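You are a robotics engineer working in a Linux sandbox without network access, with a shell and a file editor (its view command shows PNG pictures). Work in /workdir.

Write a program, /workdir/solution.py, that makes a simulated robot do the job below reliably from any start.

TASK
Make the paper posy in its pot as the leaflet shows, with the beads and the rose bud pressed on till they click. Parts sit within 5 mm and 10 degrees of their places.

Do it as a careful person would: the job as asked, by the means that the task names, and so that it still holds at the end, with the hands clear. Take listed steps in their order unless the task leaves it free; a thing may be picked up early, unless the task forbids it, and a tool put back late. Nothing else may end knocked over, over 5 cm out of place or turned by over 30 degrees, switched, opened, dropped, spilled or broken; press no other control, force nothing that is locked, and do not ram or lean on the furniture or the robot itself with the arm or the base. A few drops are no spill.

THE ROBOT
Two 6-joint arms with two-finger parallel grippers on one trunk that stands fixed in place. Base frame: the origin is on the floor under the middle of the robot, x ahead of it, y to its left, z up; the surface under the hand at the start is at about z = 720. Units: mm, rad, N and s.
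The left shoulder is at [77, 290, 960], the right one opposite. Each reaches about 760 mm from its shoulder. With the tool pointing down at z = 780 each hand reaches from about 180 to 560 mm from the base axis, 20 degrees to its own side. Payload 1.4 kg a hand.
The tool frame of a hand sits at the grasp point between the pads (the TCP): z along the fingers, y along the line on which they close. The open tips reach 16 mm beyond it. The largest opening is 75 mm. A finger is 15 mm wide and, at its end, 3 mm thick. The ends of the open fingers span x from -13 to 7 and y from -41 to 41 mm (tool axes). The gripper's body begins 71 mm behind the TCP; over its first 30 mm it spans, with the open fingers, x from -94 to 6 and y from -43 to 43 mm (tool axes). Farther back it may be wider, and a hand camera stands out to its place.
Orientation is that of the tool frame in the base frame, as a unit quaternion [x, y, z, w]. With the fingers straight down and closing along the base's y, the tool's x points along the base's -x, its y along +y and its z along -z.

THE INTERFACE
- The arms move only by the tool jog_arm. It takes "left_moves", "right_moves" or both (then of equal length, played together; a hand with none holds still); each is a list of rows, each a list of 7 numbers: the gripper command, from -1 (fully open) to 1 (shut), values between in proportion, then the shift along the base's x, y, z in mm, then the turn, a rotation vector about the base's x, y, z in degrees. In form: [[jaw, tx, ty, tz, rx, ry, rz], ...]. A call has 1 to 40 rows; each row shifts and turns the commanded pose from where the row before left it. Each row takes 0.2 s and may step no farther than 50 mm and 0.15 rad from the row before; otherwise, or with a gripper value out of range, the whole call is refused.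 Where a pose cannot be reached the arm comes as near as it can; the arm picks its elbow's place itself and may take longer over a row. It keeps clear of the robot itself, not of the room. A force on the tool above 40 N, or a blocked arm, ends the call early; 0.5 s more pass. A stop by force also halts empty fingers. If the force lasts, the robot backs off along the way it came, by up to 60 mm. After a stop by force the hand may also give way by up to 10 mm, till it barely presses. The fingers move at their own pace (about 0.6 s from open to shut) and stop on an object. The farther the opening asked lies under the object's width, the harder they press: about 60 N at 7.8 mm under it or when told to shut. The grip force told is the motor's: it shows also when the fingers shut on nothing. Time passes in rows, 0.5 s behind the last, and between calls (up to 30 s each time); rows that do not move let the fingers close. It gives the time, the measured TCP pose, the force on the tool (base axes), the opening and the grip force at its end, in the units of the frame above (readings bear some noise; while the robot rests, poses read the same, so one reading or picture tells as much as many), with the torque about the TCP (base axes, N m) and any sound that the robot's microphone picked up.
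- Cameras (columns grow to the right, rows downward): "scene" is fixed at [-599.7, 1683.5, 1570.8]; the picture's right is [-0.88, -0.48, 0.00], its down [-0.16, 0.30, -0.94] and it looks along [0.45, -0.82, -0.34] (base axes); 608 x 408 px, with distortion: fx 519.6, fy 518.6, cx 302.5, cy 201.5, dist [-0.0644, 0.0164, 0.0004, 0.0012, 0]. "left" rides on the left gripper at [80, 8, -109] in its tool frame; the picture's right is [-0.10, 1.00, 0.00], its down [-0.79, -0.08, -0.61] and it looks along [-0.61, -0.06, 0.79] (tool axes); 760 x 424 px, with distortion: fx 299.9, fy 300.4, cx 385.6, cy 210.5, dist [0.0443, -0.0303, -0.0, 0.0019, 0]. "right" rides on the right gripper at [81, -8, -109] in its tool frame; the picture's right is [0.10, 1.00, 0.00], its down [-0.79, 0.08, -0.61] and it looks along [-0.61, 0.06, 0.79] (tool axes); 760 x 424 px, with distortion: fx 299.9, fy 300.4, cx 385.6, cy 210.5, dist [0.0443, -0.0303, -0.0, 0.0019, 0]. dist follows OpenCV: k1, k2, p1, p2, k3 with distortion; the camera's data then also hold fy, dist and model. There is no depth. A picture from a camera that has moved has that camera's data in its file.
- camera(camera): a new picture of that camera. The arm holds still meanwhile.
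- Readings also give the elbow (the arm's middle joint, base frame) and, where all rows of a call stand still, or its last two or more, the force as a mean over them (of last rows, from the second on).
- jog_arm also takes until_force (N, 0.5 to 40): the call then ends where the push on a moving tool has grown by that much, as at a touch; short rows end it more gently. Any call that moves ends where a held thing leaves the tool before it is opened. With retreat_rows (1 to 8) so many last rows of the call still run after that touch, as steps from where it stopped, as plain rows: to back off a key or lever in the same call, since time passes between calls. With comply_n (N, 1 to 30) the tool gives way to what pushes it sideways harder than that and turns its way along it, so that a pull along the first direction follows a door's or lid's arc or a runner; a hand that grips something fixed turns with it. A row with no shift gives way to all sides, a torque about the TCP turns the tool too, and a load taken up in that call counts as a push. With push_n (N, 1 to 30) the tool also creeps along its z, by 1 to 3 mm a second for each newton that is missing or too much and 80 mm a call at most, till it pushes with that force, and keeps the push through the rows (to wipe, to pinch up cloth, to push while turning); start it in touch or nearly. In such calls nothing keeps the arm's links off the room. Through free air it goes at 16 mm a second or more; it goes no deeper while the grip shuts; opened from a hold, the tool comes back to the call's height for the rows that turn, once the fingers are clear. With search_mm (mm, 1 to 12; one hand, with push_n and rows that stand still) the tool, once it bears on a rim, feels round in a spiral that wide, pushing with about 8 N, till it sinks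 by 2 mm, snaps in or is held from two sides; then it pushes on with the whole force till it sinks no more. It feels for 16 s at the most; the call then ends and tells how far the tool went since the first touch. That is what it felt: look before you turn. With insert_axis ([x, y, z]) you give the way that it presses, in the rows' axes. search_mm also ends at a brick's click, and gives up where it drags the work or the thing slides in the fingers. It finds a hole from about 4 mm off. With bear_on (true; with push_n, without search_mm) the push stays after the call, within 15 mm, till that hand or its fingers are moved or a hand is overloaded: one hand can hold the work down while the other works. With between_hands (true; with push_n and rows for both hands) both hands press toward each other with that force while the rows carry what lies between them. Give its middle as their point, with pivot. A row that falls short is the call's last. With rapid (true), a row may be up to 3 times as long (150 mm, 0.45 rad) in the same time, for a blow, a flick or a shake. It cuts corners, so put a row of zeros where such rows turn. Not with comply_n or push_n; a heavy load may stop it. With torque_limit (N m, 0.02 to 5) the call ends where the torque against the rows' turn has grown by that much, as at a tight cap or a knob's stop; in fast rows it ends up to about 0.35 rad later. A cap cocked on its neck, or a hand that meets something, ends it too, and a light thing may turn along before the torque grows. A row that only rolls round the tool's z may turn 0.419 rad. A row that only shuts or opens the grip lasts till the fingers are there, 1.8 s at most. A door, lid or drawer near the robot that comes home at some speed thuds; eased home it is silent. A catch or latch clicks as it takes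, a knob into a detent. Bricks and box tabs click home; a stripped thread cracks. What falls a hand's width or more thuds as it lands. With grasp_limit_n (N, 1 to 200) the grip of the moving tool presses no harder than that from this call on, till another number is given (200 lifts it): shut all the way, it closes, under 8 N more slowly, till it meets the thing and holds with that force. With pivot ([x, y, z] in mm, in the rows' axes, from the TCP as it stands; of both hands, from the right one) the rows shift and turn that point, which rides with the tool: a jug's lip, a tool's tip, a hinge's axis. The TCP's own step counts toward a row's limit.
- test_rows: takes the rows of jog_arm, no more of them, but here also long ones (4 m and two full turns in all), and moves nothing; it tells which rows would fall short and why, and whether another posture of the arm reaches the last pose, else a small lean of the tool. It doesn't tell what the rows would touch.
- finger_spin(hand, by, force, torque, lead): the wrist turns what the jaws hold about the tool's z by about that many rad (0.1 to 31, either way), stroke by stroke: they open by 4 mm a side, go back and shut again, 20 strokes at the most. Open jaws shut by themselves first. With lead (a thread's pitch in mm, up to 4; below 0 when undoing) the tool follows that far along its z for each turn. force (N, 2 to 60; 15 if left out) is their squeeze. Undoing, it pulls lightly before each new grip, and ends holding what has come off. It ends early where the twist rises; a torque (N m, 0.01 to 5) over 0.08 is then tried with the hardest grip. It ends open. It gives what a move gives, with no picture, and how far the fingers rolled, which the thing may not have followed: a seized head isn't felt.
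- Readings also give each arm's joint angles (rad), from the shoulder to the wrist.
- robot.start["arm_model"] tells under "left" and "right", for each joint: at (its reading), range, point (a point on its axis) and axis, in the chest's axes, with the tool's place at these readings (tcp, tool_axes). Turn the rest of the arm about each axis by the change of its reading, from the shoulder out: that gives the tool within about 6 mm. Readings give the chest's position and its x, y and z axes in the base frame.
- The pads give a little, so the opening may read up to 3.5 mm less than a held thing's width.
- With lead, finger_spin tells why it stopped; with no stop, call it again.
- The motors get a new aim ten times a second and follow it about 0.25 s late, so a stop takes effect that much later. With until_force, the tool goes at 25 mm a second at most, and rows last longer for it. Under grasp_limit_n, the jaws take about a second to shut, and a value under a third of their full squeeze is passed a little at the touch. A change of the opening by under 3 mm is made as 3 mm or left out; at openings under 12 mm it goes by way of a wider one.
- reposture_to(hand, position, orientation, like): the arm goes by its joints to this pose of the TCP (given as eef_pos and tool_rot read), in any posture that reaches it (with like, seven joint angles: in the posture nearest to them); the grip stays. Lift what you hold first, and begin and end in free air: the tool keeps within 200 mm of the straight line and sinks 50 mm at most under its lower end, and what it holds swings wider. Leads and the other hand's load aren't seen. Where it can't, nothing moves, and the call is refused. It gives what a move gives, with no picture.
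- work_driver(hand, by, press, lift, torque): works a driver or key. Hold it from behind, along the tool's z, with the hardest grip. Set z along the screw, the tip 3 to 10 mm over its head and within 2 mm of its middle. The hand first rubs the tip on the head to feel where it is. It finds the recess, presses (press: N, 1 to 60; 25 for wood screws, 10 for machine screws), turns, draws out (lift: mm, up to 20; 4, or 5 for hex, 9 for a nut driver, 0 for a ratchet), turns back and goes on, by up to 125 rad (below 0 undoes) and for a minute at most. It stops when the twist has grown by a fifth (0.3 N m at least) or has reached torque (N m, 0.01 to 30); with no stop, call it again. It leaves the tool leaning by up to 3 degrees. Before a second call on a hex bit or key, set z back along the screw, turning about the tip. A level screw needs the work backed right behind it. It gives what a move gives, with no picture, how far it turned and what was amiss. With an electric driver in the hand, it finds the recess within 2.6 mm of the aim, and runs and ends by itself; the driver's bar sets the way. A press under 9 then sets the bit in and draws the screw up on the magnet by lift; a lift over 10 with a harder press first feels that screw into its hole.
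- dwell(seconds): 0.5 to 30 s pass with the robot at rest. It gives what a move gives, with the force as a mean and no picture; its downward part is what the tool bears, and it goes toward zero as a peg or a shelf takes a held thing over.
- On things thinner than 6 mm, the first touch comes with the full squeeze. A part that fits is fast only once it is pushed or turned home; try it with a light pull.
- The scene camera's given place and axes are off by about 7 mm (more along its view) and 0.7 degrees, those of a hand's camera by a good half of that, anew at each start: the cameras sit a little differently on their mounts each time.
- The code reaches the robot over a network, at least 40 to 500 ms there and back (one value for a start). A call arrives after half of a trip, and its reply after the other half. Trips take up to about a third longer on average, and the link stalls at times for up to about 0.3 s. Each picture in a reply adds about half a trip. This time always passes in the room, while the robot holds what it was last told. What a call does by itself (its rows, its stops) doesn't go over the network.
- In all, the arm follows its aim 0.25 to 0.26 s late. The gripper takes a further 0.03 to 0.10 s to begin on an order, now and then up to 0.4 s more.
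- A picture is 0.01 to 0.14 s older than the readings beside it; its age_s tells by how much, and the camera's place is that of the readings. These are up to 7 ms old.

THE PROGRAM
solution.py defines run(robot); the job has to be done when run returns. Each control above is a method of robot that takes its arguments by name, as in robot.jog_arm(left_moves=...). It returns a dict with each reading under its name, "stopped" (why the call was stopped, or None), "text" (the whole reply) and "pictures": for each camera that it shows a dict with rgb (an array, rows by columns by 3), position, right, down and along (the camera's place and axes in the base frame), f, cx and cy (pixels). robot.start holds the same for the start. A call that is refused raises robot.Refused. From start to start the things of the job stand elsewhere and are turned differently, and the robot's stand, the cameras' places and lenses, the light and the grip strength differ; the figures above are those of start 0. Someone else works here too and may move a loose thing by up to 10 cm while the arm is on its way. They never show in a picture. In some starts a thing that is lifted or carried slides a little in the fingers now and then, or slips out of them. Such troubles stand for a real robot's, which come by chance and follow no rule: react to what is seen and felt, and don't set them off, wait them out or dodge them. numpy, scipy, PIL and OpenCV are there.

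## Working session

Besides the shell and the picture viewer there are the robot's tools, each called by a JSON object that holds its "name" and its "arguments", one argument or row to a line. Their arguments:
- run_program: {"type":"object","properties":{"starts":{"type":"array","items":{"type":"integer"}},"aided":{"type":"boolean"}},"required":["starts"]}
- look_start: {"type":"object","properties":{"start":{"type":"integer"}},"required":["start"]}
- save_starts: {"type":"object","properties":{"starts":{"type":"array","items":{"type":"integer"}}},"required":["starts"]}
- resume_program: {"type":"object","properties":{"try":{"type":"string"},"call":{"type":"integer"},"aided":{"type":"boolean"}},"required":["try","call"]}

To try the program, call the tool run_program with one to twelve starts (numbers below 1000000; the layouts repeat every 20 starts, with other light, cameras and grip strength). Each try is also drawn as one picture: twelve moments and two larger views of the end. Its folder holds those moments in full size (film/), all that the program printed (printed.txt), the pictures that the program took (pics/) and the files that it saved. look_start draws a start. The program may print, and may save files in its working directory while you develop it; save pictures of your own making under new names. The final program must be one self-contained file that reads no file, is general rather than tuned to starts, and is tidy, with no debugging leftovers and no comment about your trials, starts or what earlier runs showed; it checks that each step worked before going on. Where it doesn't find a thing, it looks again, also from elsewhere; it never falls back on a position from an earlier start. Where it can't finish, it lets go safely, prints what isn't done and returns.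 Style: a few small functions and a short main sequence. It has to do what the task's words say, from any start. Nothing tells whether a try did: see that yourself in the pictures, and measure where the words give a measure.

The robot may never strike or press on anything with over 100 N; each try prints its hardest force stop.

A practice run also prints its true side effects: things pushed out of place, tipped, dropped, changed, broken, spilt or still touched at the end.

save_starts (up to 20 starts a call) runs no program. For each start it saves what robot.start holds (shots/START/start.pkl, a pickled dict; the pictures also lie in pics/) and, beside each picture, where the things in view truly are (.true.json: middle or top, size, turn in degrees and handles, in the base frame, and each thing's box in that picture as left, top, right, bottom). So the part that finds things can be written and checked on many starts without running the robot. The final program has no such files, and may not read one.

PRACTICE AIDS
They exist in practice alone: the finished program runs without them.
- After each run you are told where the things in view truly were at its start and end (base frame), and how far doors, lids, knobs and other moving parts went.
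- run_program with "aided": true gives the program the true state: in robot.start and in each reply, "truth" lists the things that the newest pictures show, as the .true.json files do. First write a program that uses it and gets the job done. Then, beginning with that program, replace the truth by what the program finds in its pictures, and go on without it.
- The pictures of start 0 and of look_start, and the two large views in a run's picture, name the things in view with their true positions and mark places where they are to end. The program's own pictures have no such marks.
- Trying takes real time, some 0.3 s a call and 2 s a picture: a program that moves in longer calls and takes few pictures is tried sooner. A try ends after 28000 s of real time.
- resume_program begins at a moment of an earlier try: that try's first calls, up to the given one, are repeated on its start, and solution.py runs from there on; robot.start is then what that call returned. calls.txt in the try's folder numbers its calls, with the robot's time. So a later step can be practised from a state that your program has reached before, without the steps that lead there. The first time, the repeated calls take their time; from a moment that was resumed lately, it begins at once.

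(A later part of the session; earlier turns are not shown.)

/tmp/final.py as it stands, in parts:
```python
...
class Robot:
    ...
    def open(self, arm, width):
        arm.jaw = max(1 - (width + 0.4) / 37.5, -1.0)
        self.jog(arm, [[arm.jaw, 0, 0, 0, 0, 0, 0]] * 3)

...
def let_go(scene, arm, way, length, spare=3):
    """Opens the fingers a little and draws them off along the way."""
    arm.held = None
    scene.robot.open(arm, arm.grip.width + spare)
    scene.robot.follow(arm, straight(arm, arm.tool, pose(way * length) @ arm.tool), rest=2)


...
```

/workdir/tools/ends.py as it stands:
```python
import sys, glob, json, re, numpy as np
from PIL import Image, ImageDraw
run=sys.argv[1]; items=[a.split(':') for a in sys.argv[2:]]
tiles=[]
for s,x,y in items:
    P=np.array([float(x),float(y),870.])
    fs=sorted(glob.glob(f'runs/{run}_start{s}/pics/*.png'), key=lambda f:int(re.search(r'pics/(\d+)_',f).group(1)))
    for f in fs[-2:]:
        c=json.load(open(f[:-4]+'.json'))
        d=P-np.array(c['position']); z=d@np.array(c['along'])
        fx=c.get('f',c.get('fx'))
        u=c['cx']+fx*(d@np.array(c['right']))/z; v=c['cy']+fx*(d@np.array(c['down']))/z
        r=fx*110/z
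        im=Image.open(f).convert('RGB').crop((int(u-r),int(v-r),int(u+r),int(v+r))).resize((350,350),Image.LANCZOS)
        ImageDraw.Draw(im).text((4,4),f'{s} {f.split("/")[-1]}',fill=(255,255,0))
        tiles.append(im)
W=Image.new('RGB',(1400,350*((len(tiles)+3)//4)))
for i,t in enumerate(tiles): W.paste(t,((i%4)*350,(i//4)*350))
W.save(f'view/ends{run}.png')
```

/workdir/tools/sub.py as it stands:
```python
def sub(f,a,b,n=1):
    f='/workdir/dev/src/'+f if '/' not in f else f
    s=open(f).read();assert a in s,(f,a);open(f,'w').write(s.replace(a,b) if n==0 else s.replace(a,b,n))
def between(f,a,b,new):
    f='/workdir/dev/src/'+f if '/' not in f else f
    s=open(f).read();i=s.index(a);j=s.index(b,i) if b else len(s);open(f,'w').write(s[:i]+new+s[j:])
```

View /workdir/view/probe.png

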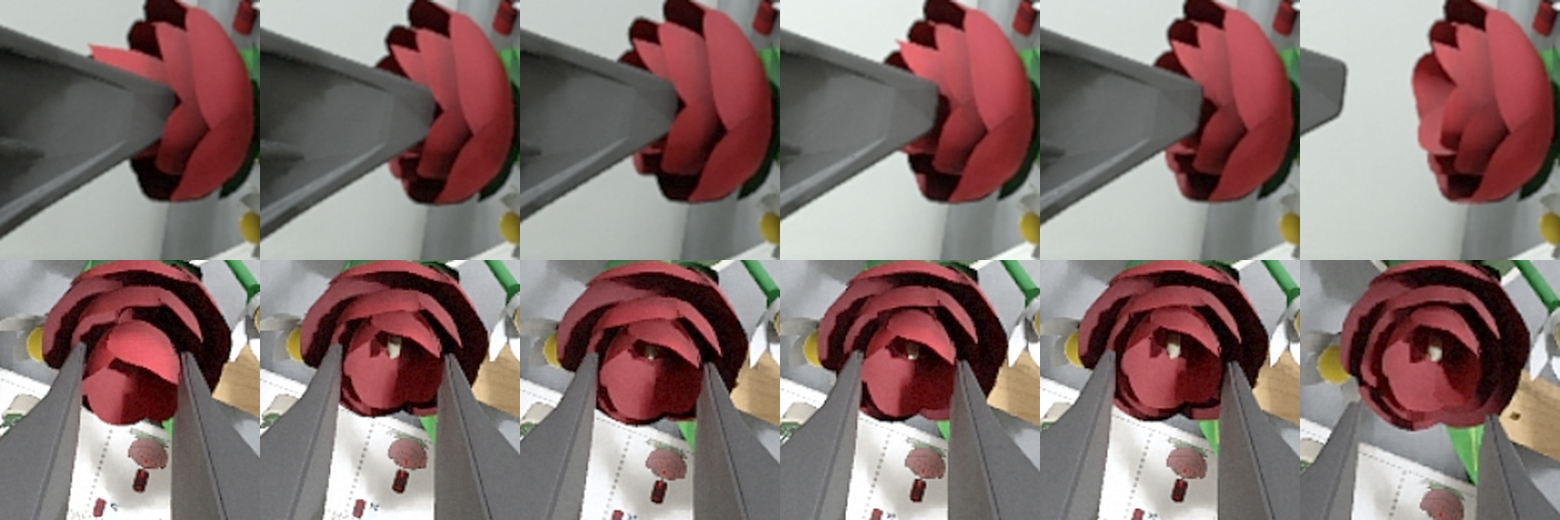

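```bash
cd /workdir; export OMP_NUM_THREADS=1 OPENBLAS_NUM_THREADS=1; f=$(grep -l "def unwedge" dev/src/*.py); echo $f; python - "$f" <<'E'
import sys
sys.path.insert(0,'tools')
from sub import sub
sub(sys.argv[1], '''        """Drops a cup, rises a little and narrows the fingers, so that the cup round it doesn't come up with them."""
        let_go(self.scene, self.arm, self.axis, rise)
        self.robot.open(self.arm, self.arm.grip.width - 1)
        return rise
''', '''        """Drops a cup, and twice rises a little and narrows the fingers, so that the cup round it doesn't come up."""
        for _ in range(2):
            let_go(self.scene, self.arm, self.axis, rise)
            self.robot.open(self.arm, self.arm.opening - 4.5)
        return 2 * rise
''')
E
python tools/final.py; diff solution.py dev/saved/final_036.py; python -m py_compile solution.py && cp solution.py dev/saved/final_038.py && cp -r dev/src dev/saved/src_038; python tools/ends.py 036 69:397:-94 70:396:-78 127:365:-101 64:399:-102 66:376:-70 82:399:-92 74:396:-95; ls view/ends036.png
```

```text
dev/src/i_work.py
undefined: []
unused defs: []
unused attrs: []
unused globals: []
2405 lines; longest 128 ; over 130: []
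2102,2106c2102,2105
<         """Drops a cup, and twice rises a little and narrows the fingers, so that the cup round it doesn't come up."""
<         for _ in range(2):
<             let_go(self.scene, self.arm, self.axis, rise)
<             self.robot.open(self.arm, self.arm.opening - 4.5)
<         return 2 * rise
---
>         """Drops a cup, rises a little and narrows the fingers, so that the cup round it doesn't come up with them."""
>         let_go(self.scene, self.arm, self.axis, rise)
>         self.robot.open(self.arm, self.arm.grip.width - 1)
>         return rise
view/ends036.png
```

View /workdir/view/ends036.png

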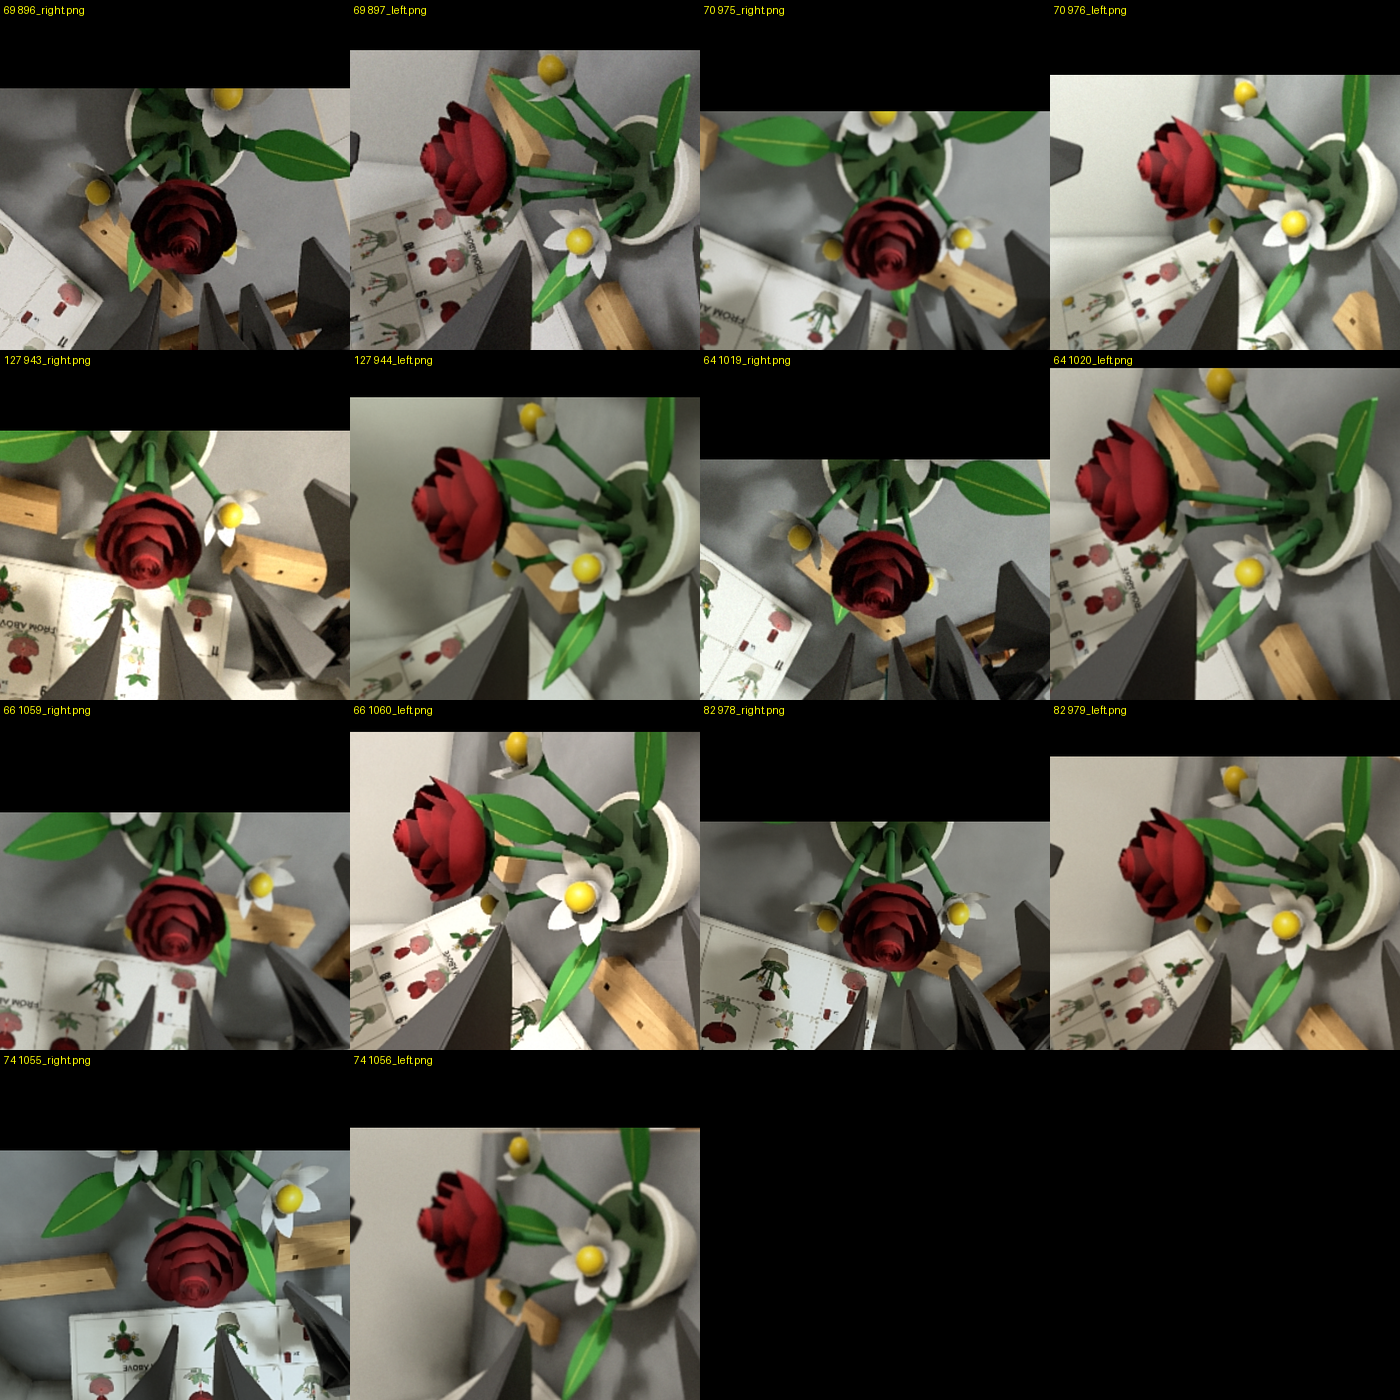

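{"name": "run_program", "arguments": {
  "starts": [120,68,71,73,75,77,140,79]
}}

```text
start 120: the program ran to its end; ended at 862 s after 414 calls; force stops 0; side effects: none; picture: runs/038_start120/film.png
truly, at the start (base frame, mm): posy pot middle [518.0, -77.0, 763.0], turned 86.0 degrees; paper leaf middle [489.0, -257.0, 782.0], turned 0.0 degrees; paper leaf middle [489.0, -323.0, 782.0], turned 0.0 degrees; paper leaf middle [489.0, -389.0, 782.0], turned 0.0 degrees; short stem middle [490.0, 152.0, 770.0], turned -90.0 degrees; star flower middle [358.0, -331.0, 728.0], turned 110.0 degrees; short stem middle [490.0, 102.0, 770.0], turned -90.0 degrees; star flower middle [328.0, -483.0, 728.0], turned 117.0 degrees; short stem middle [490.0, 52.0, 770.0], turned -90.0 degrees; star flower middle [477.0, -464.0, 728.0], turned 164.0 degrees; long stem middle [490.0, 2.0, 791.0], turned -90.0 degrees; rose calyx middle [613.0, 180.0, 725.0], turned 120.0 degrees; large petal cup middle [365.0, -86.0, 733.0], turned -58.0 degrees; middle petal cup middle [346.0, 134.0, 733.0], turned -97.0 degrees; small petal cup middle [524.0, -186.0, 732.0], turned 71.0 degrees; yellow bead middle [382.0, -198.0, 727.0], turned 45.0 degrees
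truly, at the end (base frame, mm): posy pot middle [376.0, -61.0, 763.0], turned -113.0 degrees; paper leaf middle [385.0, -129.0, 821.0], turned 97.0 degrees; paper leaf middle [431.0, -19.0, 821.0], turned 37.0 degrees; paper leaf middle [312.0, -34.0, 821.0], turned -23.0 degrees; short stem middle [371.0, -22.0, 823.0], turned 96.0 degrees; short stem middle [346.0, -84.0, 823.0], turned 153.0 degrees; star flower middle [328.0, -483.0, 728.0], turned 117.0 degrees; star flower middle [476.0, -416.0, 756.0], turned 156.0 degrees; long stem middle [490.0, 2.0, 791.0], turned -90.0 degrees; rose calyx middle [613.0, 180.0, 725.0], turned 120.0 degrees; large petal cup middle [404.0, -263.0, 733.0], turned -107.0 degrees; middle petal cup middle [346.0, 134.0, 733.0], turned -97.0 degrees; small petal cup middle [524.0, -186.0, 732.0], turned 71.0 degrees; orange scrapbook page middle [348.0, 292.0, 797.0], turned 180.0 degrees; purple scrapbook page middle [390.0, 292.0, 797.0], turned -180.0 degrees; yellow scrapbook page middle [432.0, 292.0, 797.0], turned 180.0 degrees
At 431 s: the bud isn't where it should be.
At 754 s: the right arm was stopped: stopped in row 5 (right hand): the held thing left the tool; the commanded pose is now the measured one.
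Stopped: the star flower isn't to be found.
Not in place: star flower, star flower, star flower, bead, bead, bead, stem, calyx, large cup, middle cup, small cup, bud.

start 68: the program ran to its end; ended at 1820 s after 979 calls; force stops 0; side effects: py inner broken; picture: runs/038_start68/film.png
truly, at the start (base frame, mm): posy pot middle [503.0, -96.0, 763.0], turned -168.0 degrees; paper leaf middle [489.0, -207.0, 782.0], turned 0.0 degrees; paper leaf middle [489.0, -273.0, 782.0], turned 0.0 degrees; paper leaf middle [489.0, -339.0, 782.0], turned 0.0 degrees; short stem middle [490.0, 202.0, 770.0], turned -90.0 degrees; star flower middle [545.0, -363.0, 728.0], turned -78.0 degrees; short stem middle [490.0, 152.0, 770.0], turned -90.0 degrees; star flower middle [353.0, -364.0, 728.0], turned -122.0 degrees; short stem middle [490.0, 102.0, 770.0], turned -90.0 degrees; star flower middle [442.0, -331.0, 728.0], turned 114.0 degrees; long stem middle [490.0, 52.0, 791.0], turned -90.0 degrees; rose calyx middle [392.0, 169.0, 725.0], turned -32.0 degrees; large petal cup middle [339.0, 58.0, 733.0], turned -177.0 degrees; middle petal cup middle [364.0, -94.0, 733.0], turned -152.0 degrees; small petal cup middle [385.0, -252.0, 732.0], turned 8.0 degrees; yellow bead middle [543.0, 86.0, 727.0], turned -94.0 degrees
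truly, at the end (base frame, mm): posy pot middle [377.0, -89.0, 763.0], turned 3.0 degrees; paper leaf middle [435.0, -52.0, 821.0], turned 33.0 degrees; paper leaf middle [380.0, -158.0, 821.0], turned 93.0 degrees; paper leaf middle [316.0, -57.0, 821.0], turned -27.0 degrees; star flower middle [427.0, -115.0, 858.0], turned -21.0 degrees; short stem middle [344.0, -110.0, 823.0], turned 177.0 degrees; star flower middle [330.0, -119.0, 858.0], turned -160.0 degrees; short stem middle [411.0, -107.0, 823.0], turned -119.0 degrees; star flower middle [374.0, -33.0, 858.0], turned 97.0 degrees; long stem middle [377.0, -88.0, 848.0], turned -121.0 degrees; rose calyx middle [378.0, -89.0, 890.0], turned -87.0 degrees; large petal cup middle [378.0, -87.0, 902.0], turned 164.0 degrees; middle petal cup middle [378.0, -86.0, 906.0], turned -117.0 degrees; small petal cup middle [378.0, -86.0, 909.0], turned 150.0 degrees; yellow bead middle [329.0, -120.0, 862.0], turned 155.0 degrees; yellow bead middle [428.0, -116.0, 862.0], turned 64.0 degrees
At 1148 s: the bead doesn't go in.
At 1207 s: the bead isn't where it should be.
At 1258 s: the left arm can't reach that far.
The posy is finished.

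start 71: the program ran to its end; ended at 1971 s after 897 calls; force stops 0; side effects: none; picture: runs/038_start71/film.png
truly, at the start (base frame, mm): posy pot middle [554.0, -94.0, 763.0], turned 93.0 degrees; paper leaf middle [539.0, -207.0, 782.0], turned 0.0 degrees; paper leaf middle [539.0, -273.0, 782.0], turned 0.0 degrees; paper leaf middle [539.0, -339.0, 782.0], turned 0.0 degrees; short stem middle [540.0, 202.0, 770.0], turned -90.0 degrees; star flower middle [377.0, 35.0, 728.0], turned -13.0 degrees; short stem middle [540.0, 152.0, 770.0], turned -90.0 degrees; star flower middle [378.0, -280.0, 728.0], turned -139.0 degrees; short stem middle [540.0, 102.0, 770.0], turned -90.0 degrees; star flower middle [387.0, -366.0, 728.0], turned -177.0 degrees; long stem middle [540.0, 52.0, 791.0], turned -90.0 degrees; rose calyx middle [366.0, 114.0, 725.0], turned 44.0 degrees; large petal cup middle [347.0, -56.0, 733.0], turned 81.0 degrees; middle petal cup middle [474.0, 15.0, 733.0], turned 90.0 degrees; small petal cup middle [452.0, -234.0, 732.0], turned -132.0 degrees; yellow bead middle [458.0, -37.0, 727.0], turned -10.0 degrees
truly, at the end (base frame, mm): posy pot middle [397.0, -98.0, 763.0], turned -120.0 degrees; paper leaf middle [398.0, -167.0, 821.0], turned -90.0 degrees; paper leaf middle [457.0, -64.0, 821.0], turned 30.0 degrees; paper leaf middle [337.0, -64.0, 821.0], turned -30.0 degrees; short stem middle [397.0, -59.0, 823.0], turned 1.0 degrees; star flower middle [397.0, -42.0, 858.0], turned 30.0 degrees; short stem middle [364.0, -118.0, 823.0], turned 157.0 degrees; star flower middle [446.0, -127.0, 858.0], turned -90.0 degrees; short stem middle [431.0, -118.0, 823.0], turned -124.0 degrees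; star flower middle [349.0, -127.0, 858.0], turned 95.0 degrees; long stem middle [397.0, -98.0, 848.0], turned -90.0 degrees; rose calyx middle [400.0, -98.0, 890.0], turned 23.0 degrees; large petal cup middle [397.0, -99.0, 902.0], turned 105.0 degrees; middle petal cup middle [397.0, -98.0, 906.0], turned 97.0 degrees; small petal cup middle [397.0, -98.0, 909.0], turned -127.0 degrees; yellow bead middle [348.0, -128.0, 862.0], turned 74.0 degrees
At 1262 s: the left arm can't reach that far.
The posy is finished.

start 73: the program ran to its end; ended at 1787 s after 941 calls; force stops 1, the hardest at 40 N; side effects: none; picture: runs/038_start73/film.png
truly, at the start (base frame, mm): posy pot middle [479.0, -183.0, 763.0], turned -132.0 degrees; paper leaf middle [489.0, -307.0, 782.0], turned 0.0 degrees; paper leaf middle [489.0, -373.0, 782.0], turned 0.0 degrees; paper leaf middle [489.0, -439.0, 782.0], turned 0.0 degrees; short stem middle [490.0, 102.0, 770.0], turned -90.0 degrees; star flower middle [392.0, -453.0, 728.0], turned -35.0 degrees; short stem middle [490.0, 52.0, 770.0], turned -90.0 degrees; star flower middle [635.0, -474.0, 728.0], turned -90.0 degrees; short stem middle [490.0, 2.0, 770.0], turned -90.0 degrees; star flower middle [299.0, -460.0, 728.0], turned -146.0 degrees; long stem middle [490.0, -48.0, 791.0], turned -90.0 degrees; rose calyx middle [410.0, 80.0, 725.0], turned 23.0 degrees; large petal cup middle [348.0, -107.0, 733.0], turned 172.0 degrees; middle petal cup middle [377.0, -13.0, 733.0], turned -177.0 degrees; small petal cup middle [418.0, -343.0, 732.0], turned -60.0 degrees; yellow bead middle [282.0, 1.0, 727.0], turned -9.0 degrees
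truly, at the end (base frame, mm): posy pot middle [378.0, -78.0, 763.0], turned 5.0 degrees; paper leaf middle [384.0, -147.0, 821.0], turned 95.0 degrees; paper leaf middle [435.0, -40.0, 821.0], turned 35.0 degrees; paper leaf middle [316.0, -48.0, 821.0], turned 155.0 degrees; short stem middle [375.0, -40.0, 823.0], turned 145.0 degrees; star flower middle [428.0, -103.0, 858.0], turned 55.0 degrees; short stem middle [346.0, -101.0, 823.0], turned -78.0 degrees; star flower middle [373.0, -22.0, 858.0], turned -31.0 degrees; short stem middle [413.0, -95.0, 823.0], turned -89.0 degrees; star flower middle [332.0, -111.0, 858.0], turned 98.0 degrees; long stem middle [378.0, -79.0, 848.0], turned -114.0 degrees; rose calyx middle [380.0, -77.0, 890.0], turned 36.0 degrees; large petal cup middle [377.0, -78.0, 902.0], turned -129.0 degrees; middle petal cup middle [377.0, -79.0, 906.0], turned 137.0 degrees; small petal cup middle [377.0, -79.0, 909.0], turned -104.0 degrees; yellow bead middle [331.0, -111.0, 862.0], turned -30.0 degrees
At 631 s: the left arm was stopped: stopped in row 1 (left hand): the force on the tool passed its limit at 40 N (the readings are from after the stop); the commanded pose is now the measured one.
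The posy is finished.

start 75: the program ran to its end; ended at 1820 s after 935 calls; force stops 0; side effects: none; picture: runs/038_start75/film.png
truly, at the start (base frame, mm): posy pot middle [510.0, -45.0, 763.0], turned 123.0 degrees; paper leaf middle [489.0, -207.0, 782.0], turned 0.0 degrees; paper leaf middle [489.0, -273.0, 782.0], turned 0.0 degrees; paper leaf middle [489.0, -339.0, 782.0], turned 0.0 degrees; short stem middle [490.0, 202.0, 770.0], turned -90.0 degrees; star flower middle [375.0, -145.0, 728.0], turned 84.0 degrees; short stem middle [490.0, 152.0, 770.0], turned -90.0 degrees; star flower middle [381.0, -221.0, 728.0], turned 1.0 degrees; short stem middle [490.0, 102.0, 770.0], turned -90.0 degrees; star flower middle [368.0, -298.0, 728.0], turned 105.0 degrees; long stem middle [490.0, 52.0, 791.0], turned -90.0 degrees; rose calyx middle [623.0, 211.0, 725.0], turned 134.0 degrees; large petal cup middle [347.0, 172.0, 733.0], turned 177.0 degrees; middle petal cup middle [340.0, 37.0, 733.0], turned -53.0 degrees; small petal cup middle [528.0, -161.0, 732.0], turned -33.0 degrees; yellow bead middle [381.0, -71.0, 727.0], turned -33.0 degrees
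truly, at the end (base frame, mm): posy pot middle [386.0, -88.0, 763.0], turned -116.0 degrees; paper leaf middle [391.0, -157.0, 821.0], turned 94.0 degrees; paper leaf middle [443.0, -50.0, 821.0], turned 34.0 degrees; paper leaf middle [324.0, -58.0, 821.0], turned -26.0 degrees; short stem middle [383.0, -49.0, 823.0], turned 10.0 degrees; star flower middle [436.0, -113.0, 858.0], turned -1.0 degrees; short stem middle [354.0, -109.0, 823.0], turned 159.0 degrees; star flower middle [340.0, -119.0, 858.0], turned -14.0 degrees; short stem middle [421.0, -105.0, 823.0], turned -110.0 degrees; star flower middle [382.0, -32.0, 858.0], turned -135.0 degrees; long stem middle [387.0, -87.0, 848.0], turned -143.0 degrees; rose calyx middle [388.0, -85.0, 890.0], turned 55.0 degrees; large petal cup middle [387.0, -87.0, 902.0], turned 134.0 degrees; middle petal cup middle [388.0, -86.0, 906.0], turned -39.0 degrees; small petal cup middle [387.0, -87.0, 910.0], turned -81.0 degrees; yellow bead middle [437.0, -113.0, 862.0], turned -35.0 degrees
At 1190 s: the bead doesn't go in.
The posy is finished.

start 77: the program ran to its end; ended at 304 s after 138 calls; force stops 0; side effects: py leaf1 is still touched; picture: runs/038_start77/film.png
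truly, at the start (base frame, mm): posy pot middle [559.0, -60.0, 763.0], turned 157.0 degrees; paper leaf middle [539.0, -157.0, 782.0], turned 0.0 degrees; paper leaf middle [539.0, -223.0, 782.0], turned 0.0 degrees; paper leaf middle [539.0, -289.0, 782.0], turned 0.0 degrees; short stem middle [540.0, 252.0, 770.0], turned -90.0 degrees; star flower middle [391.0, 167.0, 728.0], turned -29.0 degrees; short stem middle [540.0, 202.0, 770.0], turned -90.0 degrees; star flower middle [630.0, -351.0, 728.0], turned -93.0 degrees; short stem middle [540.0, 152.0, 770.0], turned -90.0 degrees; star flower middle [341.0, -123.0, 728.0], turned 27.0 degrees; long stem middle [540.0, 102.0, 791.0], turned -90.0 degrees; rose calyx middle [625.0, 259.0, 725.0], turned 11.0 degrees; large petal cup middle [354.0, 257.0, 733.0], turned -171.0 degrees; middle petal cup middle [418.0, 13.0, 733.0], turned -169.0 degrees; small petal cup middle [595.0, -204.0, 732.0], turned 145.0 degrees; yellow bead middle [493.0, -189.0, 727.0], turned -41.0 degrees
truly, at the end (base frame, mm): posy pot middle [394.0, -103.0, 763.0], turned 121.0 degrees; paper leaf middle [539.0, -157.0, 782.0], turned 0.0 degrees; paper leaf middle [118.0, -50.0, 141.0], turned -37.0 degrees; paper leaf middle [539.0, -289.0, 782.0], turned 0.0 degrees; short stem middle [540.0, 252.0, 770.0], turned -90.0 degrees; star flower middle [391.0, 167.0, 728.0], turned -29.0 degrees; short stem middle [540.0, 202.0, 770.0], turned -90.0 degrees; star flower middle [630.0, -351.0, 728.0], turned -93.0 degrees; short stem middle [540.0, 152.0, 770.0], turned -90.0 degrees; star flower middle [435.0, -243.0, 728.0], turned 0.0 degrees; long stem middle [540.0, 102.0, 791.0], turned -90.0 degrees; rose calyx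 middle [625.0, 259.0, 725.0], turned 11.0 degrees; large petal cup middle [354.0, 257.0, 733.0], turned -171.0 degrees; middle petal cup middle [418.0, 13.0, 733.0], turned -169.0 degrees; small petal cup middle [595.0, -204.0, 732.0], turned 145.0 degrees; yellow bead middle [493.0, -189.0, 727.0], turned -41.0 degrees
At 270 s: the leaf isn't where it should be.
Stopped: a leaf has gone from its place.
Not in place: leaf, leaf, leaf, stem, stem, stem, star flower, star flower, star flower, bead, bead, bead, stem, calyx, large cup, middle cup, small cup, bud.

start 140: the program ran to its end; ended at 1689 s after 838 calls; force stops 0; side effects: none; picture: runs/038_start140/film.png
truly, at the start (base frame, mm): posy pot middle [518.0, -77.0, 763.0], turned 86.0 degrees; paper leaf middle [489.0, -257.0, 782.0], turned 0.0 degrees; paper leaf middle [489.0, -323.0, 782.0], turned 0.0 degrees; paper leaf middle [489.0, -389.0, 782.0], turned 0.0 degrees; short stem middle [490.0, 152.0, 770.0], turned -90.0 degrees; star flower middle [358.0, -331.0, 728.0], turned 110.0 degrees; short stem middle [490.0, 102.0, 770.0], turned -90.0 degrees; star flower middle [328.0, -483.0, 728.0], turned 117.0 degrees; short stem middle [490.0, 52.0, 770.0], turned -90.0 degrees; star flower middle [477.0, -464.0, 728.0], turned 164.0 degrees; long stem middle [490.0, 2.0, 791.0], turned -90.0 degrees; rose calyx middle [613.0, 180.0, 725.0], turned 120.0 degrees; large petal cup middle [365.0, -86.0, 733.0], turned -58.0 degrees; middle petal cup middle [346.0, 134.0, 733.0], turned -97.0 degrees; small petal cup middle [524.0, -186.0, 732.0], turned 71.0 degrees; yellow bead middle [382.0, -198.0, 727.0], turned 45.0 degrees
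truly, at the end (base frame, mm): posy pot middle [376.0, -59.0, 763.0], turned -113.0 degrees; paper leaf middle [386.0, -128.0, 821.0], turned 97.0 degrees; paper leaf middle [431.0, -19.0, 821.0], turned 37.0 degrees; paper leaf middle [313.0, -31.0, 821.0], turned -23.0 degrees; short stem middle [371.0, -21.0, 823.0], turned 96.0 degrees; star flower middle [427.0, -81.0, 858.0], turned 42.0 degrees; short stem middle [345.0, -83.0, 823.0], turned 27.0 degrees; star flower middle [369.0, -4.0, 858.0], turned -138.0 degrees; short stem middle [412.0, -75.0, 823.0], turned -98.0 degrees; star flower middle [330.0, -93.0, 858.0], turned 112.0 degrees; long stem middle [376.0, -59.0, 848.0], turned -120.0 degrees; rose calyx middle [378.0, -59.0, 890.0], turned 5.0 degrees; large petal cup middle [375.0, -59.0, 902.0], turned 176.0 degrees; middle petal cup middle [375.0, -59.0, 906.0], turned -85.0 degrees; small petal cup middle [376.0, -59.0, 910.0], turned 74.0 degrees; yellow bead middle [330.0, -93.0, 862.0], turned 96.0 degrees
The posy is finished.

start 79: the program ran to its end; ended at 1703 s after 929 calls; force stops 0; side effects: none; picture: runs/038_start79/film.png
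truly, at the start (base frame, mm): posy pot middle [553.0, -181.0, 763.0], turned -169.0 degrees; paper leaf middle [539.0, -307.0, 782.0], turned 0.0 degrees; paper leaf middle [539.0, -373.0, 782.0], turned 0.0 degrees; paper leaf middle [539.0, -439.0, 782.0], turned 0.0 degrees; short stem middle [540.0, 102.0, 770.0], turned -90.0 degrees; star flower middle [368.0, -230.0, 728.0], turned -171.0 degrees; short stem middle [540.0, 52.0, 770.0], turned -90.0 degrees; star flower middle [490.0, -525.0, 728.0], turned 167.0 degrees; short stem middle [540.0, 2.0, 770.0], turned -90.0 degrees; star flower middle [454.0, -395.0, 728.0], turned -123.0 degrees; long stem middle [540.0, -48.0, 791.0], turned -90.0 degrees; rose calyx middle [419.0, -11.0, 725.0], turned -124.0 degrees; large petal cup middle [630.0, 132.0, 733.0], turned 106.0 degrees; middle petal cup middle [330.0, 38.0, 733.0], turned -49.0 degrees; small petal cup middle [597.0, -33.0, 732.0], turned 172.0 degrees; yellow bead middle [484.0, -52.0, 727.0], turned -125.0 degrees
truly, at the end (base frame, mm): posy pot middle [375.0, -109.0, 763.0], turned 0.0 degrees; paper leaf middle [434.0, -73.0, 821.0], turned 30.0 degrees; paper leaf middle [375.0, -178.0, 821.0], turned 90.0 degrees; paper leaf middle [316.0, -75.0, 821.0], turned 150.0 degrees; short stem middle [376.0, -70.0, 823.0], turned 139.0 degrees; star flower middle [326.0, -137.0, 858.0], turned 40.0 degrees; short stem middle [342.0, -128.0, 823.0], turned 174.0 degrees; star flower middle [424.0, -137.0, 858.0], turned -77.0 degrees; short stem middle [409.0, -128.0, 823.0], turned -113.0 degrees; star flower middle [376.0, -53.0, 858.0], turned -91.0 degrees; long stem middle [375.0, -109.0, 848.0], turned -116.0 degrees; rose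 calyx middle [374.0, -111.0, 890.0], turned -145.0 degrees; large petal cup middle [376.0, -109.0, 902.0], turned 73.0 degrees; middle petal cup middle [376.0, -109.0, 906.0], turned -54.0 degrees; small petal cup middle [375.0, -109.0, 909.0], turned 136.0 degrees; yellow bead middle [326.0, -137.0, 862.0], turned -24.0 degrees
At 1332 s: the left arm can't reach that far.
At 1599 s: the right arm can't reach that far.
The posy is finished.
```

```bash
cd /workdir; export OMP_NUM_THREADS=1 OPENBLAS_NUM_THREADS=1; python tools/strip_pics.py runs/038_start77 205 305 539,-223,800 90; cp view/strip.png view/strip77.png; awk '$2>205' runs/038_start77/calls.txt | tr '\n' ';'; python tools/strip_pics.py runs/038_start68 1580 1830 378,-87,925 45 195; cp view/strip.png view/strip68.png
```

```text
13
90 207.6 s jog_arm;91 208.8 s jog_arm;92 210.0 s jog_arm;93 211.2 s jog_arm;94 212.4 s jog_arm;95 212.6 s camera;96 214.4 s jog_arm;97 215.5 s jog_arm;98 216.7 s jog_arm;99 217.9 s jog_arm;100 219.1 s jog_arm;101 222.2 s jog_arm;102 223.4 s jog_arm;103 226.2 s jog_arm;104 233.7 s jog_arm;105 233.9 s camera;106 235.6 s jog_arm;107 245.2 s jog_arm;108 245.5 s camera;109 245.9 s camera;110 248.3 s jog_arm;111 249.4 s jog_arm;112 250.6 s jog_arm;113 251.8 s jog_arm;114 252.1 s camera;115 252.5 s camera;116 254.3 s jog_arm;117 255.5 s jog_arm;118 256.6 s jog_arm;119 257.8 s jog_arm;120 259.4 s jog_arm;121 261.0 s jog_arm;122 261.3 s camera;123 261.7 s camera;124 264.2 s jog_arm;125 265.8 s jog_arm;126 269.6 s jog_arm;127 269.8 s camera;128 270.2 s camera;129 272.6 s jog_arm;130 274.4 s jog_arm;131 282.9 s jog_arm;132 285.1 s jog_arm;133 290.9 s jog_arm;134 291.2 s camera;135 292.8 s jog_arm;136 296.7 s jog_arm;137 297.0 s camera;138 303.8 s jog_arm;30
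```

View /workdir/view/strip77.png

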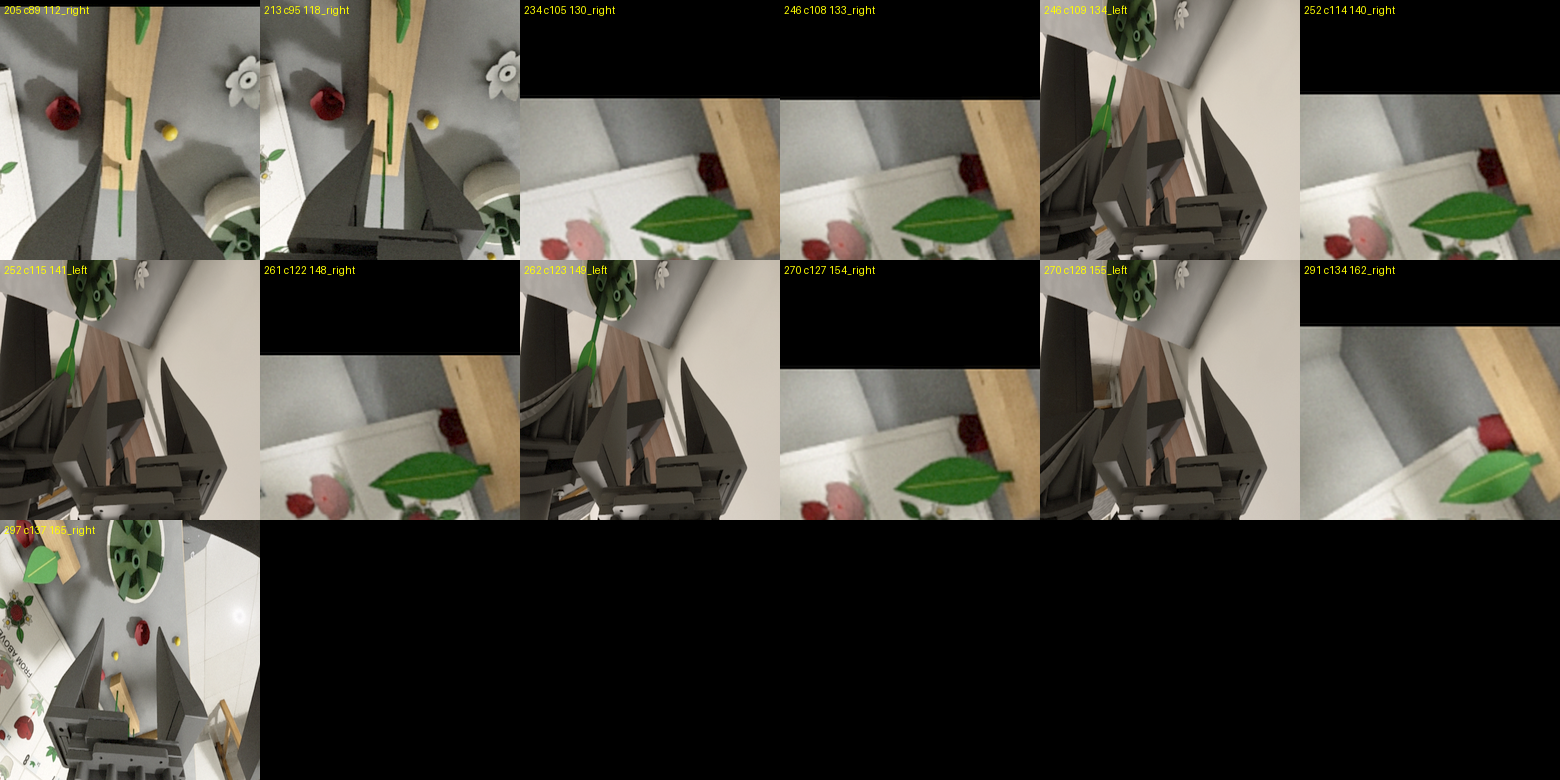

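View /workdir/view/strip68.png

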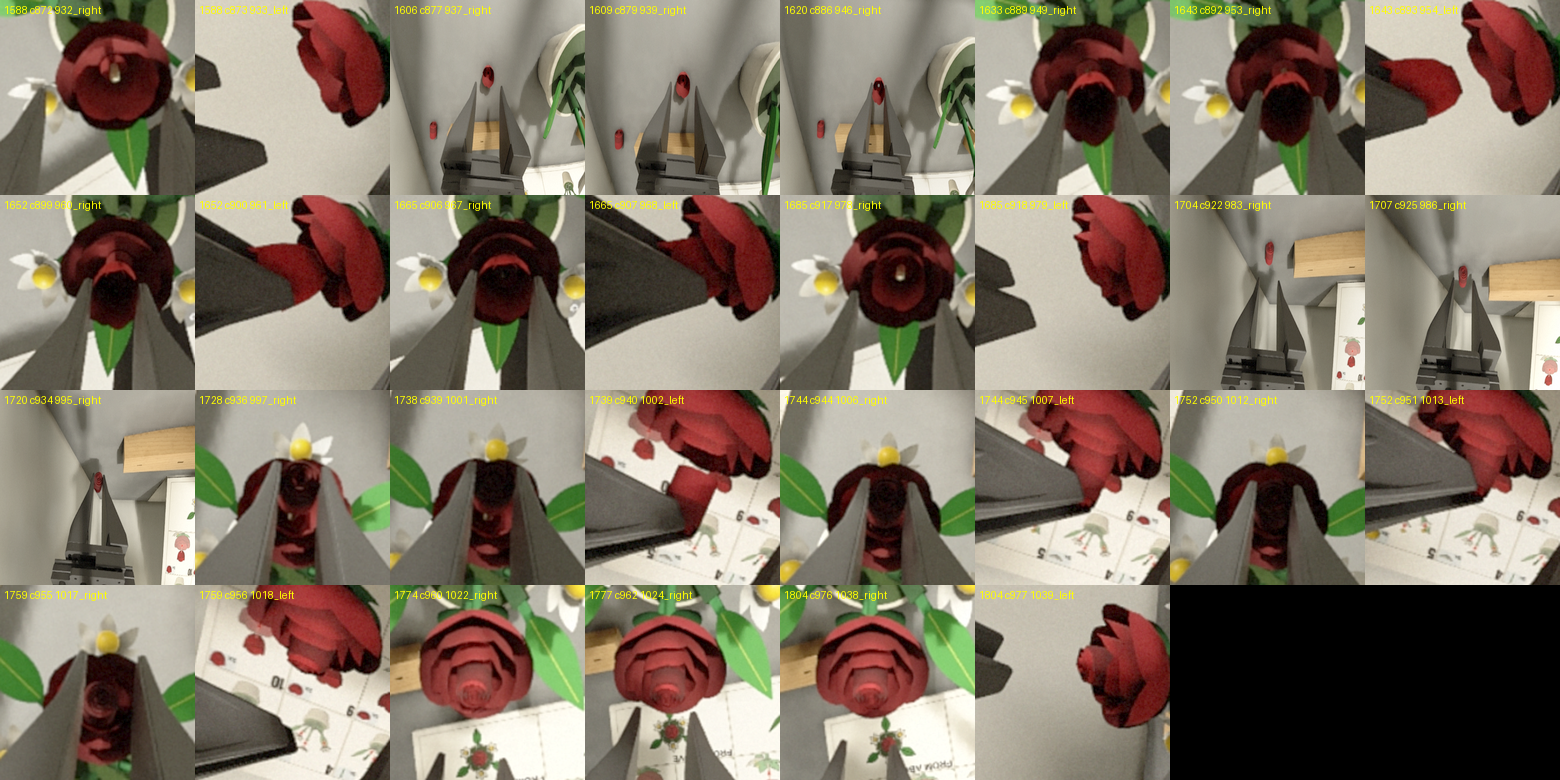

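```bash
cd /workdir; export OMP_NUM_THREADS=1 OPENBLAS_NUM_THREADS=1; python tools/strip_pics.py runs/038_start77 230 275 375,-90,800 55 390; cp view/strip.png view/strip77.png; awk '$2>1585 && $2<1810' runs/038_start68/calls.txt | awk '{printf "%s:%s%s ", $1,$2,substr($4,1,1)}'; echo; grep -l -i "broken" runs/*/printed.txt; grep -n "^def press" -A32 solution.py | cut -c1-170; sed -n 1394,1425p solution.py | cut -c1-200; grep -n "    def jog" -A26 solution.py | cut -c1-170
```

```text
9
870:1585.8j 871:1587.7j 872:1587.8c 873:1588.0c 874:1596.5j 875:1597.7j 876:1606.0j 877:1606.1c 878:1608.4j 879:1608.6c 880:1610.1j 881:1611.1j 882:1612.2j 883:1615.8j 884:1616.9j 885:1619.5j 886:1619.7c 887:1628.5j 888:1632.8j 889:1633.0c 890:1634.6j 891:1642.6j 892:1642.7c 893:1642.9c 894:1647.4j 895:1648.5j 896:1649.5j 897:1650.6j 898:1651.6j 899:1651.7c 900:1651.9c 901:1659.5j 902:1660.6j 903:1661.6j 904:1663.6j 905:1665.0j 906:1665.2c 907:1665.4c 908:1673.5j 909:1674.7j 910:1676.1j 911:1677.6j 912:1678.8j 913:1680.2j 914:1681.5j 915:1682.9j 916:1684.7j 917:1684.9c 918:1685.1c 919:1693.7j 920:1695.0j 921:1703.4j 922:1703.5c 923:1705.7j 924:1706.7j 925:1706.9c 926:1708.4j 927:1709.4j 928:1710.5j 929:1711.5j 930:1712.5j 931:1716.2j 932:1717.3j 933:1719.9j 934:1720.0c 935:1728.1j 936:1728.2c 937:1729.9j 938:1738.3j 939:1738.4c 940:1738.6c 941:1741.9j 942:1742.9j 943:1743.9j 944:1744.1c 945:1744.3c 946:1748.1j 947:1749.1j 948:1750.2j 949:1751.6j 950:1751.8c 951:1752.0c 952:1754.8j 953:1756.0j 954:1758.4j 955:1758.6c 956:1758.9c 957:1766.8j 958:1768.0j 959:1774.0j 960:1774.1c 961:1776.8j 962:1776.9c 963:1779.0j 964:1780.0j 965:1782.9j 966:1783.9j 967:1785.2j 968:1793.3j 969:1794.6j 970:1795.8j 971:1797.0j 972:1798.3j 973:1799.7j 974:1801.0j 975:1803.4j 976:1803.6c 977:1803.8c 
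1969:def press(robot, arm, tool, axis):
1970-    """Goes on to the pose, pushing harder and harder against the axis, till it clicks or the hand strays."""
1971-    clicks = robot.clicks
1972-    for force in range(3, 34, 3):
1973-        off = (arm.tool - tool)[:3, 3]
1974-        if robot.clicks > clicks or off @ axis < -3 - 0.15 * force or np.linalg.norm(np.cross(off, axis)) > 4 + 0.15 * force:
1975-            break
1976-        arm.push = -axis * force
1977-        robot.follow(arm, [arm.reach(pose(max(off @ axis - 3, 0) * axis) @ tool)], rest=2)
1978-    arm.push = np.zeros(3)
1979-    robot.follow(arm, [arm.reach(pose(max((arm.tool - tool)[:3, 3] @ axis, 0) * axis) @ tool)], rest=2)
1980-
1981-
1982-class Fitting:
1983-    """One hand brings a part to its seat while the other one's camera watches from the side."""
1984-
1985-    def __init__(self, scene, arm, seat, goal):
1986-        self.scene, self.robot, self.thing, self.seat, self.arm = scene, scene.robot, arm.held, seat, arm
1987-        goal = inverse(seat.pose) @ goal
1988-        self.drop, self.spin, self.hold, self.clicks = goal[2, 3], pose(axes=goal[:3, :3]), arm.held.local, scene.robot.clicks
1989-        self.aim = (0, 0)
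1990-
1991-    @property
1992-    def axis(self):
1993-        return self.seat.pose[:3, 2]
1994-
1995-    @property
1996-    def height(self):
1997-        return self.seat.offset(self.thing)[1]
1998-
1999-    def tool_for(self, height, x=0.0, y=0.0):
2000-        return self.seat.pose @ shift(*self.aim) @ shift(x, y, height) @ self.spin @ inverse(self.thing.local)
2001-
GRIPS = {
    POT: Grip((0, 0, 81), 11.6, 60, 4, tilts=(0, 15, 30, 42)),
    LEAF: Grip((0, 0, 72), 2, 25, 9, (90, 270), TILTS[2:]),
    SHORT_STEM: Grip((0, 0, 85), 3.6, 40, 9, tilts=(*TILTS, 42), floor=7.7),
    LONG_STEM: Grip((0, 0, 118), 3.6, 40, 11, tilts=(*TILTS, 42), floor=14),
    FLOWER: Grip((0, 0, 16.5), 47.4, 3, 8, range(30, 390, 60), floor=16),
    CALYX: Grip((8.2, 0, 9), 50.2, 3, 6, range(0, 360, 72), floor=9, flips=(0, 180)),
    LARGE_CUP: Grip((0, 0, 20), 56, 3, 5),
    MIDDLE_CUP: Grip((0, 0, 20), 42, 3, 4),
    SMALL_CUP: Grip((0, 0, 20), 28.6, 3, 4),
    BEAD: Grip((0, 0, 6), 15.2, 45, 3.2, tilts=TILTS[:-1], floor=5.5),
    BUD: Grip((10, 0, 8.3), 16.6, 15, 5, (0,), (-33, *TILTS, 42), 8.3, (0, 180), inverse(ON_ITS_SIDE))}
LEANS = {POT: (0,), FLOWER: (-6, 0, 6), CALYX: (-5, 0, 5), BUD: range(-24, 25, 6)}
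AWKWARD = {shape: grip.stretched(LEANS.get(shape, (-12, -6, 0, 6, 12))) for shape, grip in GRIPS.items()}
BUD_FROM_ABOVE = Grip((0, 0, 24.5), 16.6, 40, 3, tilts=(-12, 0, 10, 20), floor=4, spares=(5,))


class Seat:
    """Where a part belongs: on its host at this pose, in one of the spins. Its foot meets the host entry mm higher,
    and it is let go higher by one of the drops."""

    def __init__(self, host, local, entry, drops=(1,), spins=ANY_TURN, clicks=False):
        self.host, self.local, self.entry, self.drops, self.spins, self.clicks = host, local, entry, drops, spins, clicks
        self.clicked = False

    @property
    def pose(self):
        return self.host.pose @ self.local

    def goals(self, drop):
        return np.array([self.pose @ shift(z=drop) @ about(Z, spin) for spin in self.spins])

614:    def jog(self, arm, rows, **options):
615-        for first in range(0, len(rows), 40):
616-            try:
617-                reply = self.link.jog_arm(**{arm.name + "_moves": rows[first:first + 40]}, **options)
618-            except self.link.Refused as refusal:
619-                reply = dict(self.link.dwell(seconds=0.5), stopped=str(refusal))
620-            for each in self.arms:
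621-                each.read(reply)
622-            self.clicks += "snap" in reply["text"] or "click" in reply["text"]
623-            self.time = reply["t"]
624-            if reply["stopped"] or "out of reach" in reply["text"]:
625-                load = np.clip(-arm.force[2], 0, max(arm.push[2], 0))
626-                arm.order, arm.bias = arm.motors + arm.deflection(arm.joints, load * Z), np.zeros(6)
627-                raise Trouble(f"the {arm.name} arm was stopped: {reply['stopped'] or 'out of reach'}")
628-
629-    def follow(self, arm, path, rest=1):
630-        """Runs through a list of true joint angles, one a row, with the orders ahead by friction and push."""
631-        if (arm.slack(np.array(path)) < 0).any():
632-            raise Trouble(f"the {arm.name} arm can't reach that far")
633-        orders = []
634-        for joints, step in zip(path, np.diff([arm.joints, *path], axis=0)):
635-            arm.heading = np.clip(arm.heading + step / 0.0005, -1, 1)
636-            orders.append(arm.motors_for(joints) + TRAIL * arm.heading + arm.bias + arm.deflection(joints, arm.push))
637-            if abs(joints[0] - path[-1][0]) > 4 * PLAY:
638-                arm.take_up_play(joints[0] - arm.errors[0, 0])
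639-        self.jog(arm, arm.rows_to(orders) + [[arm.jaw, 0, 0, 0, 0, 0, 0]] * rest)
640-
```

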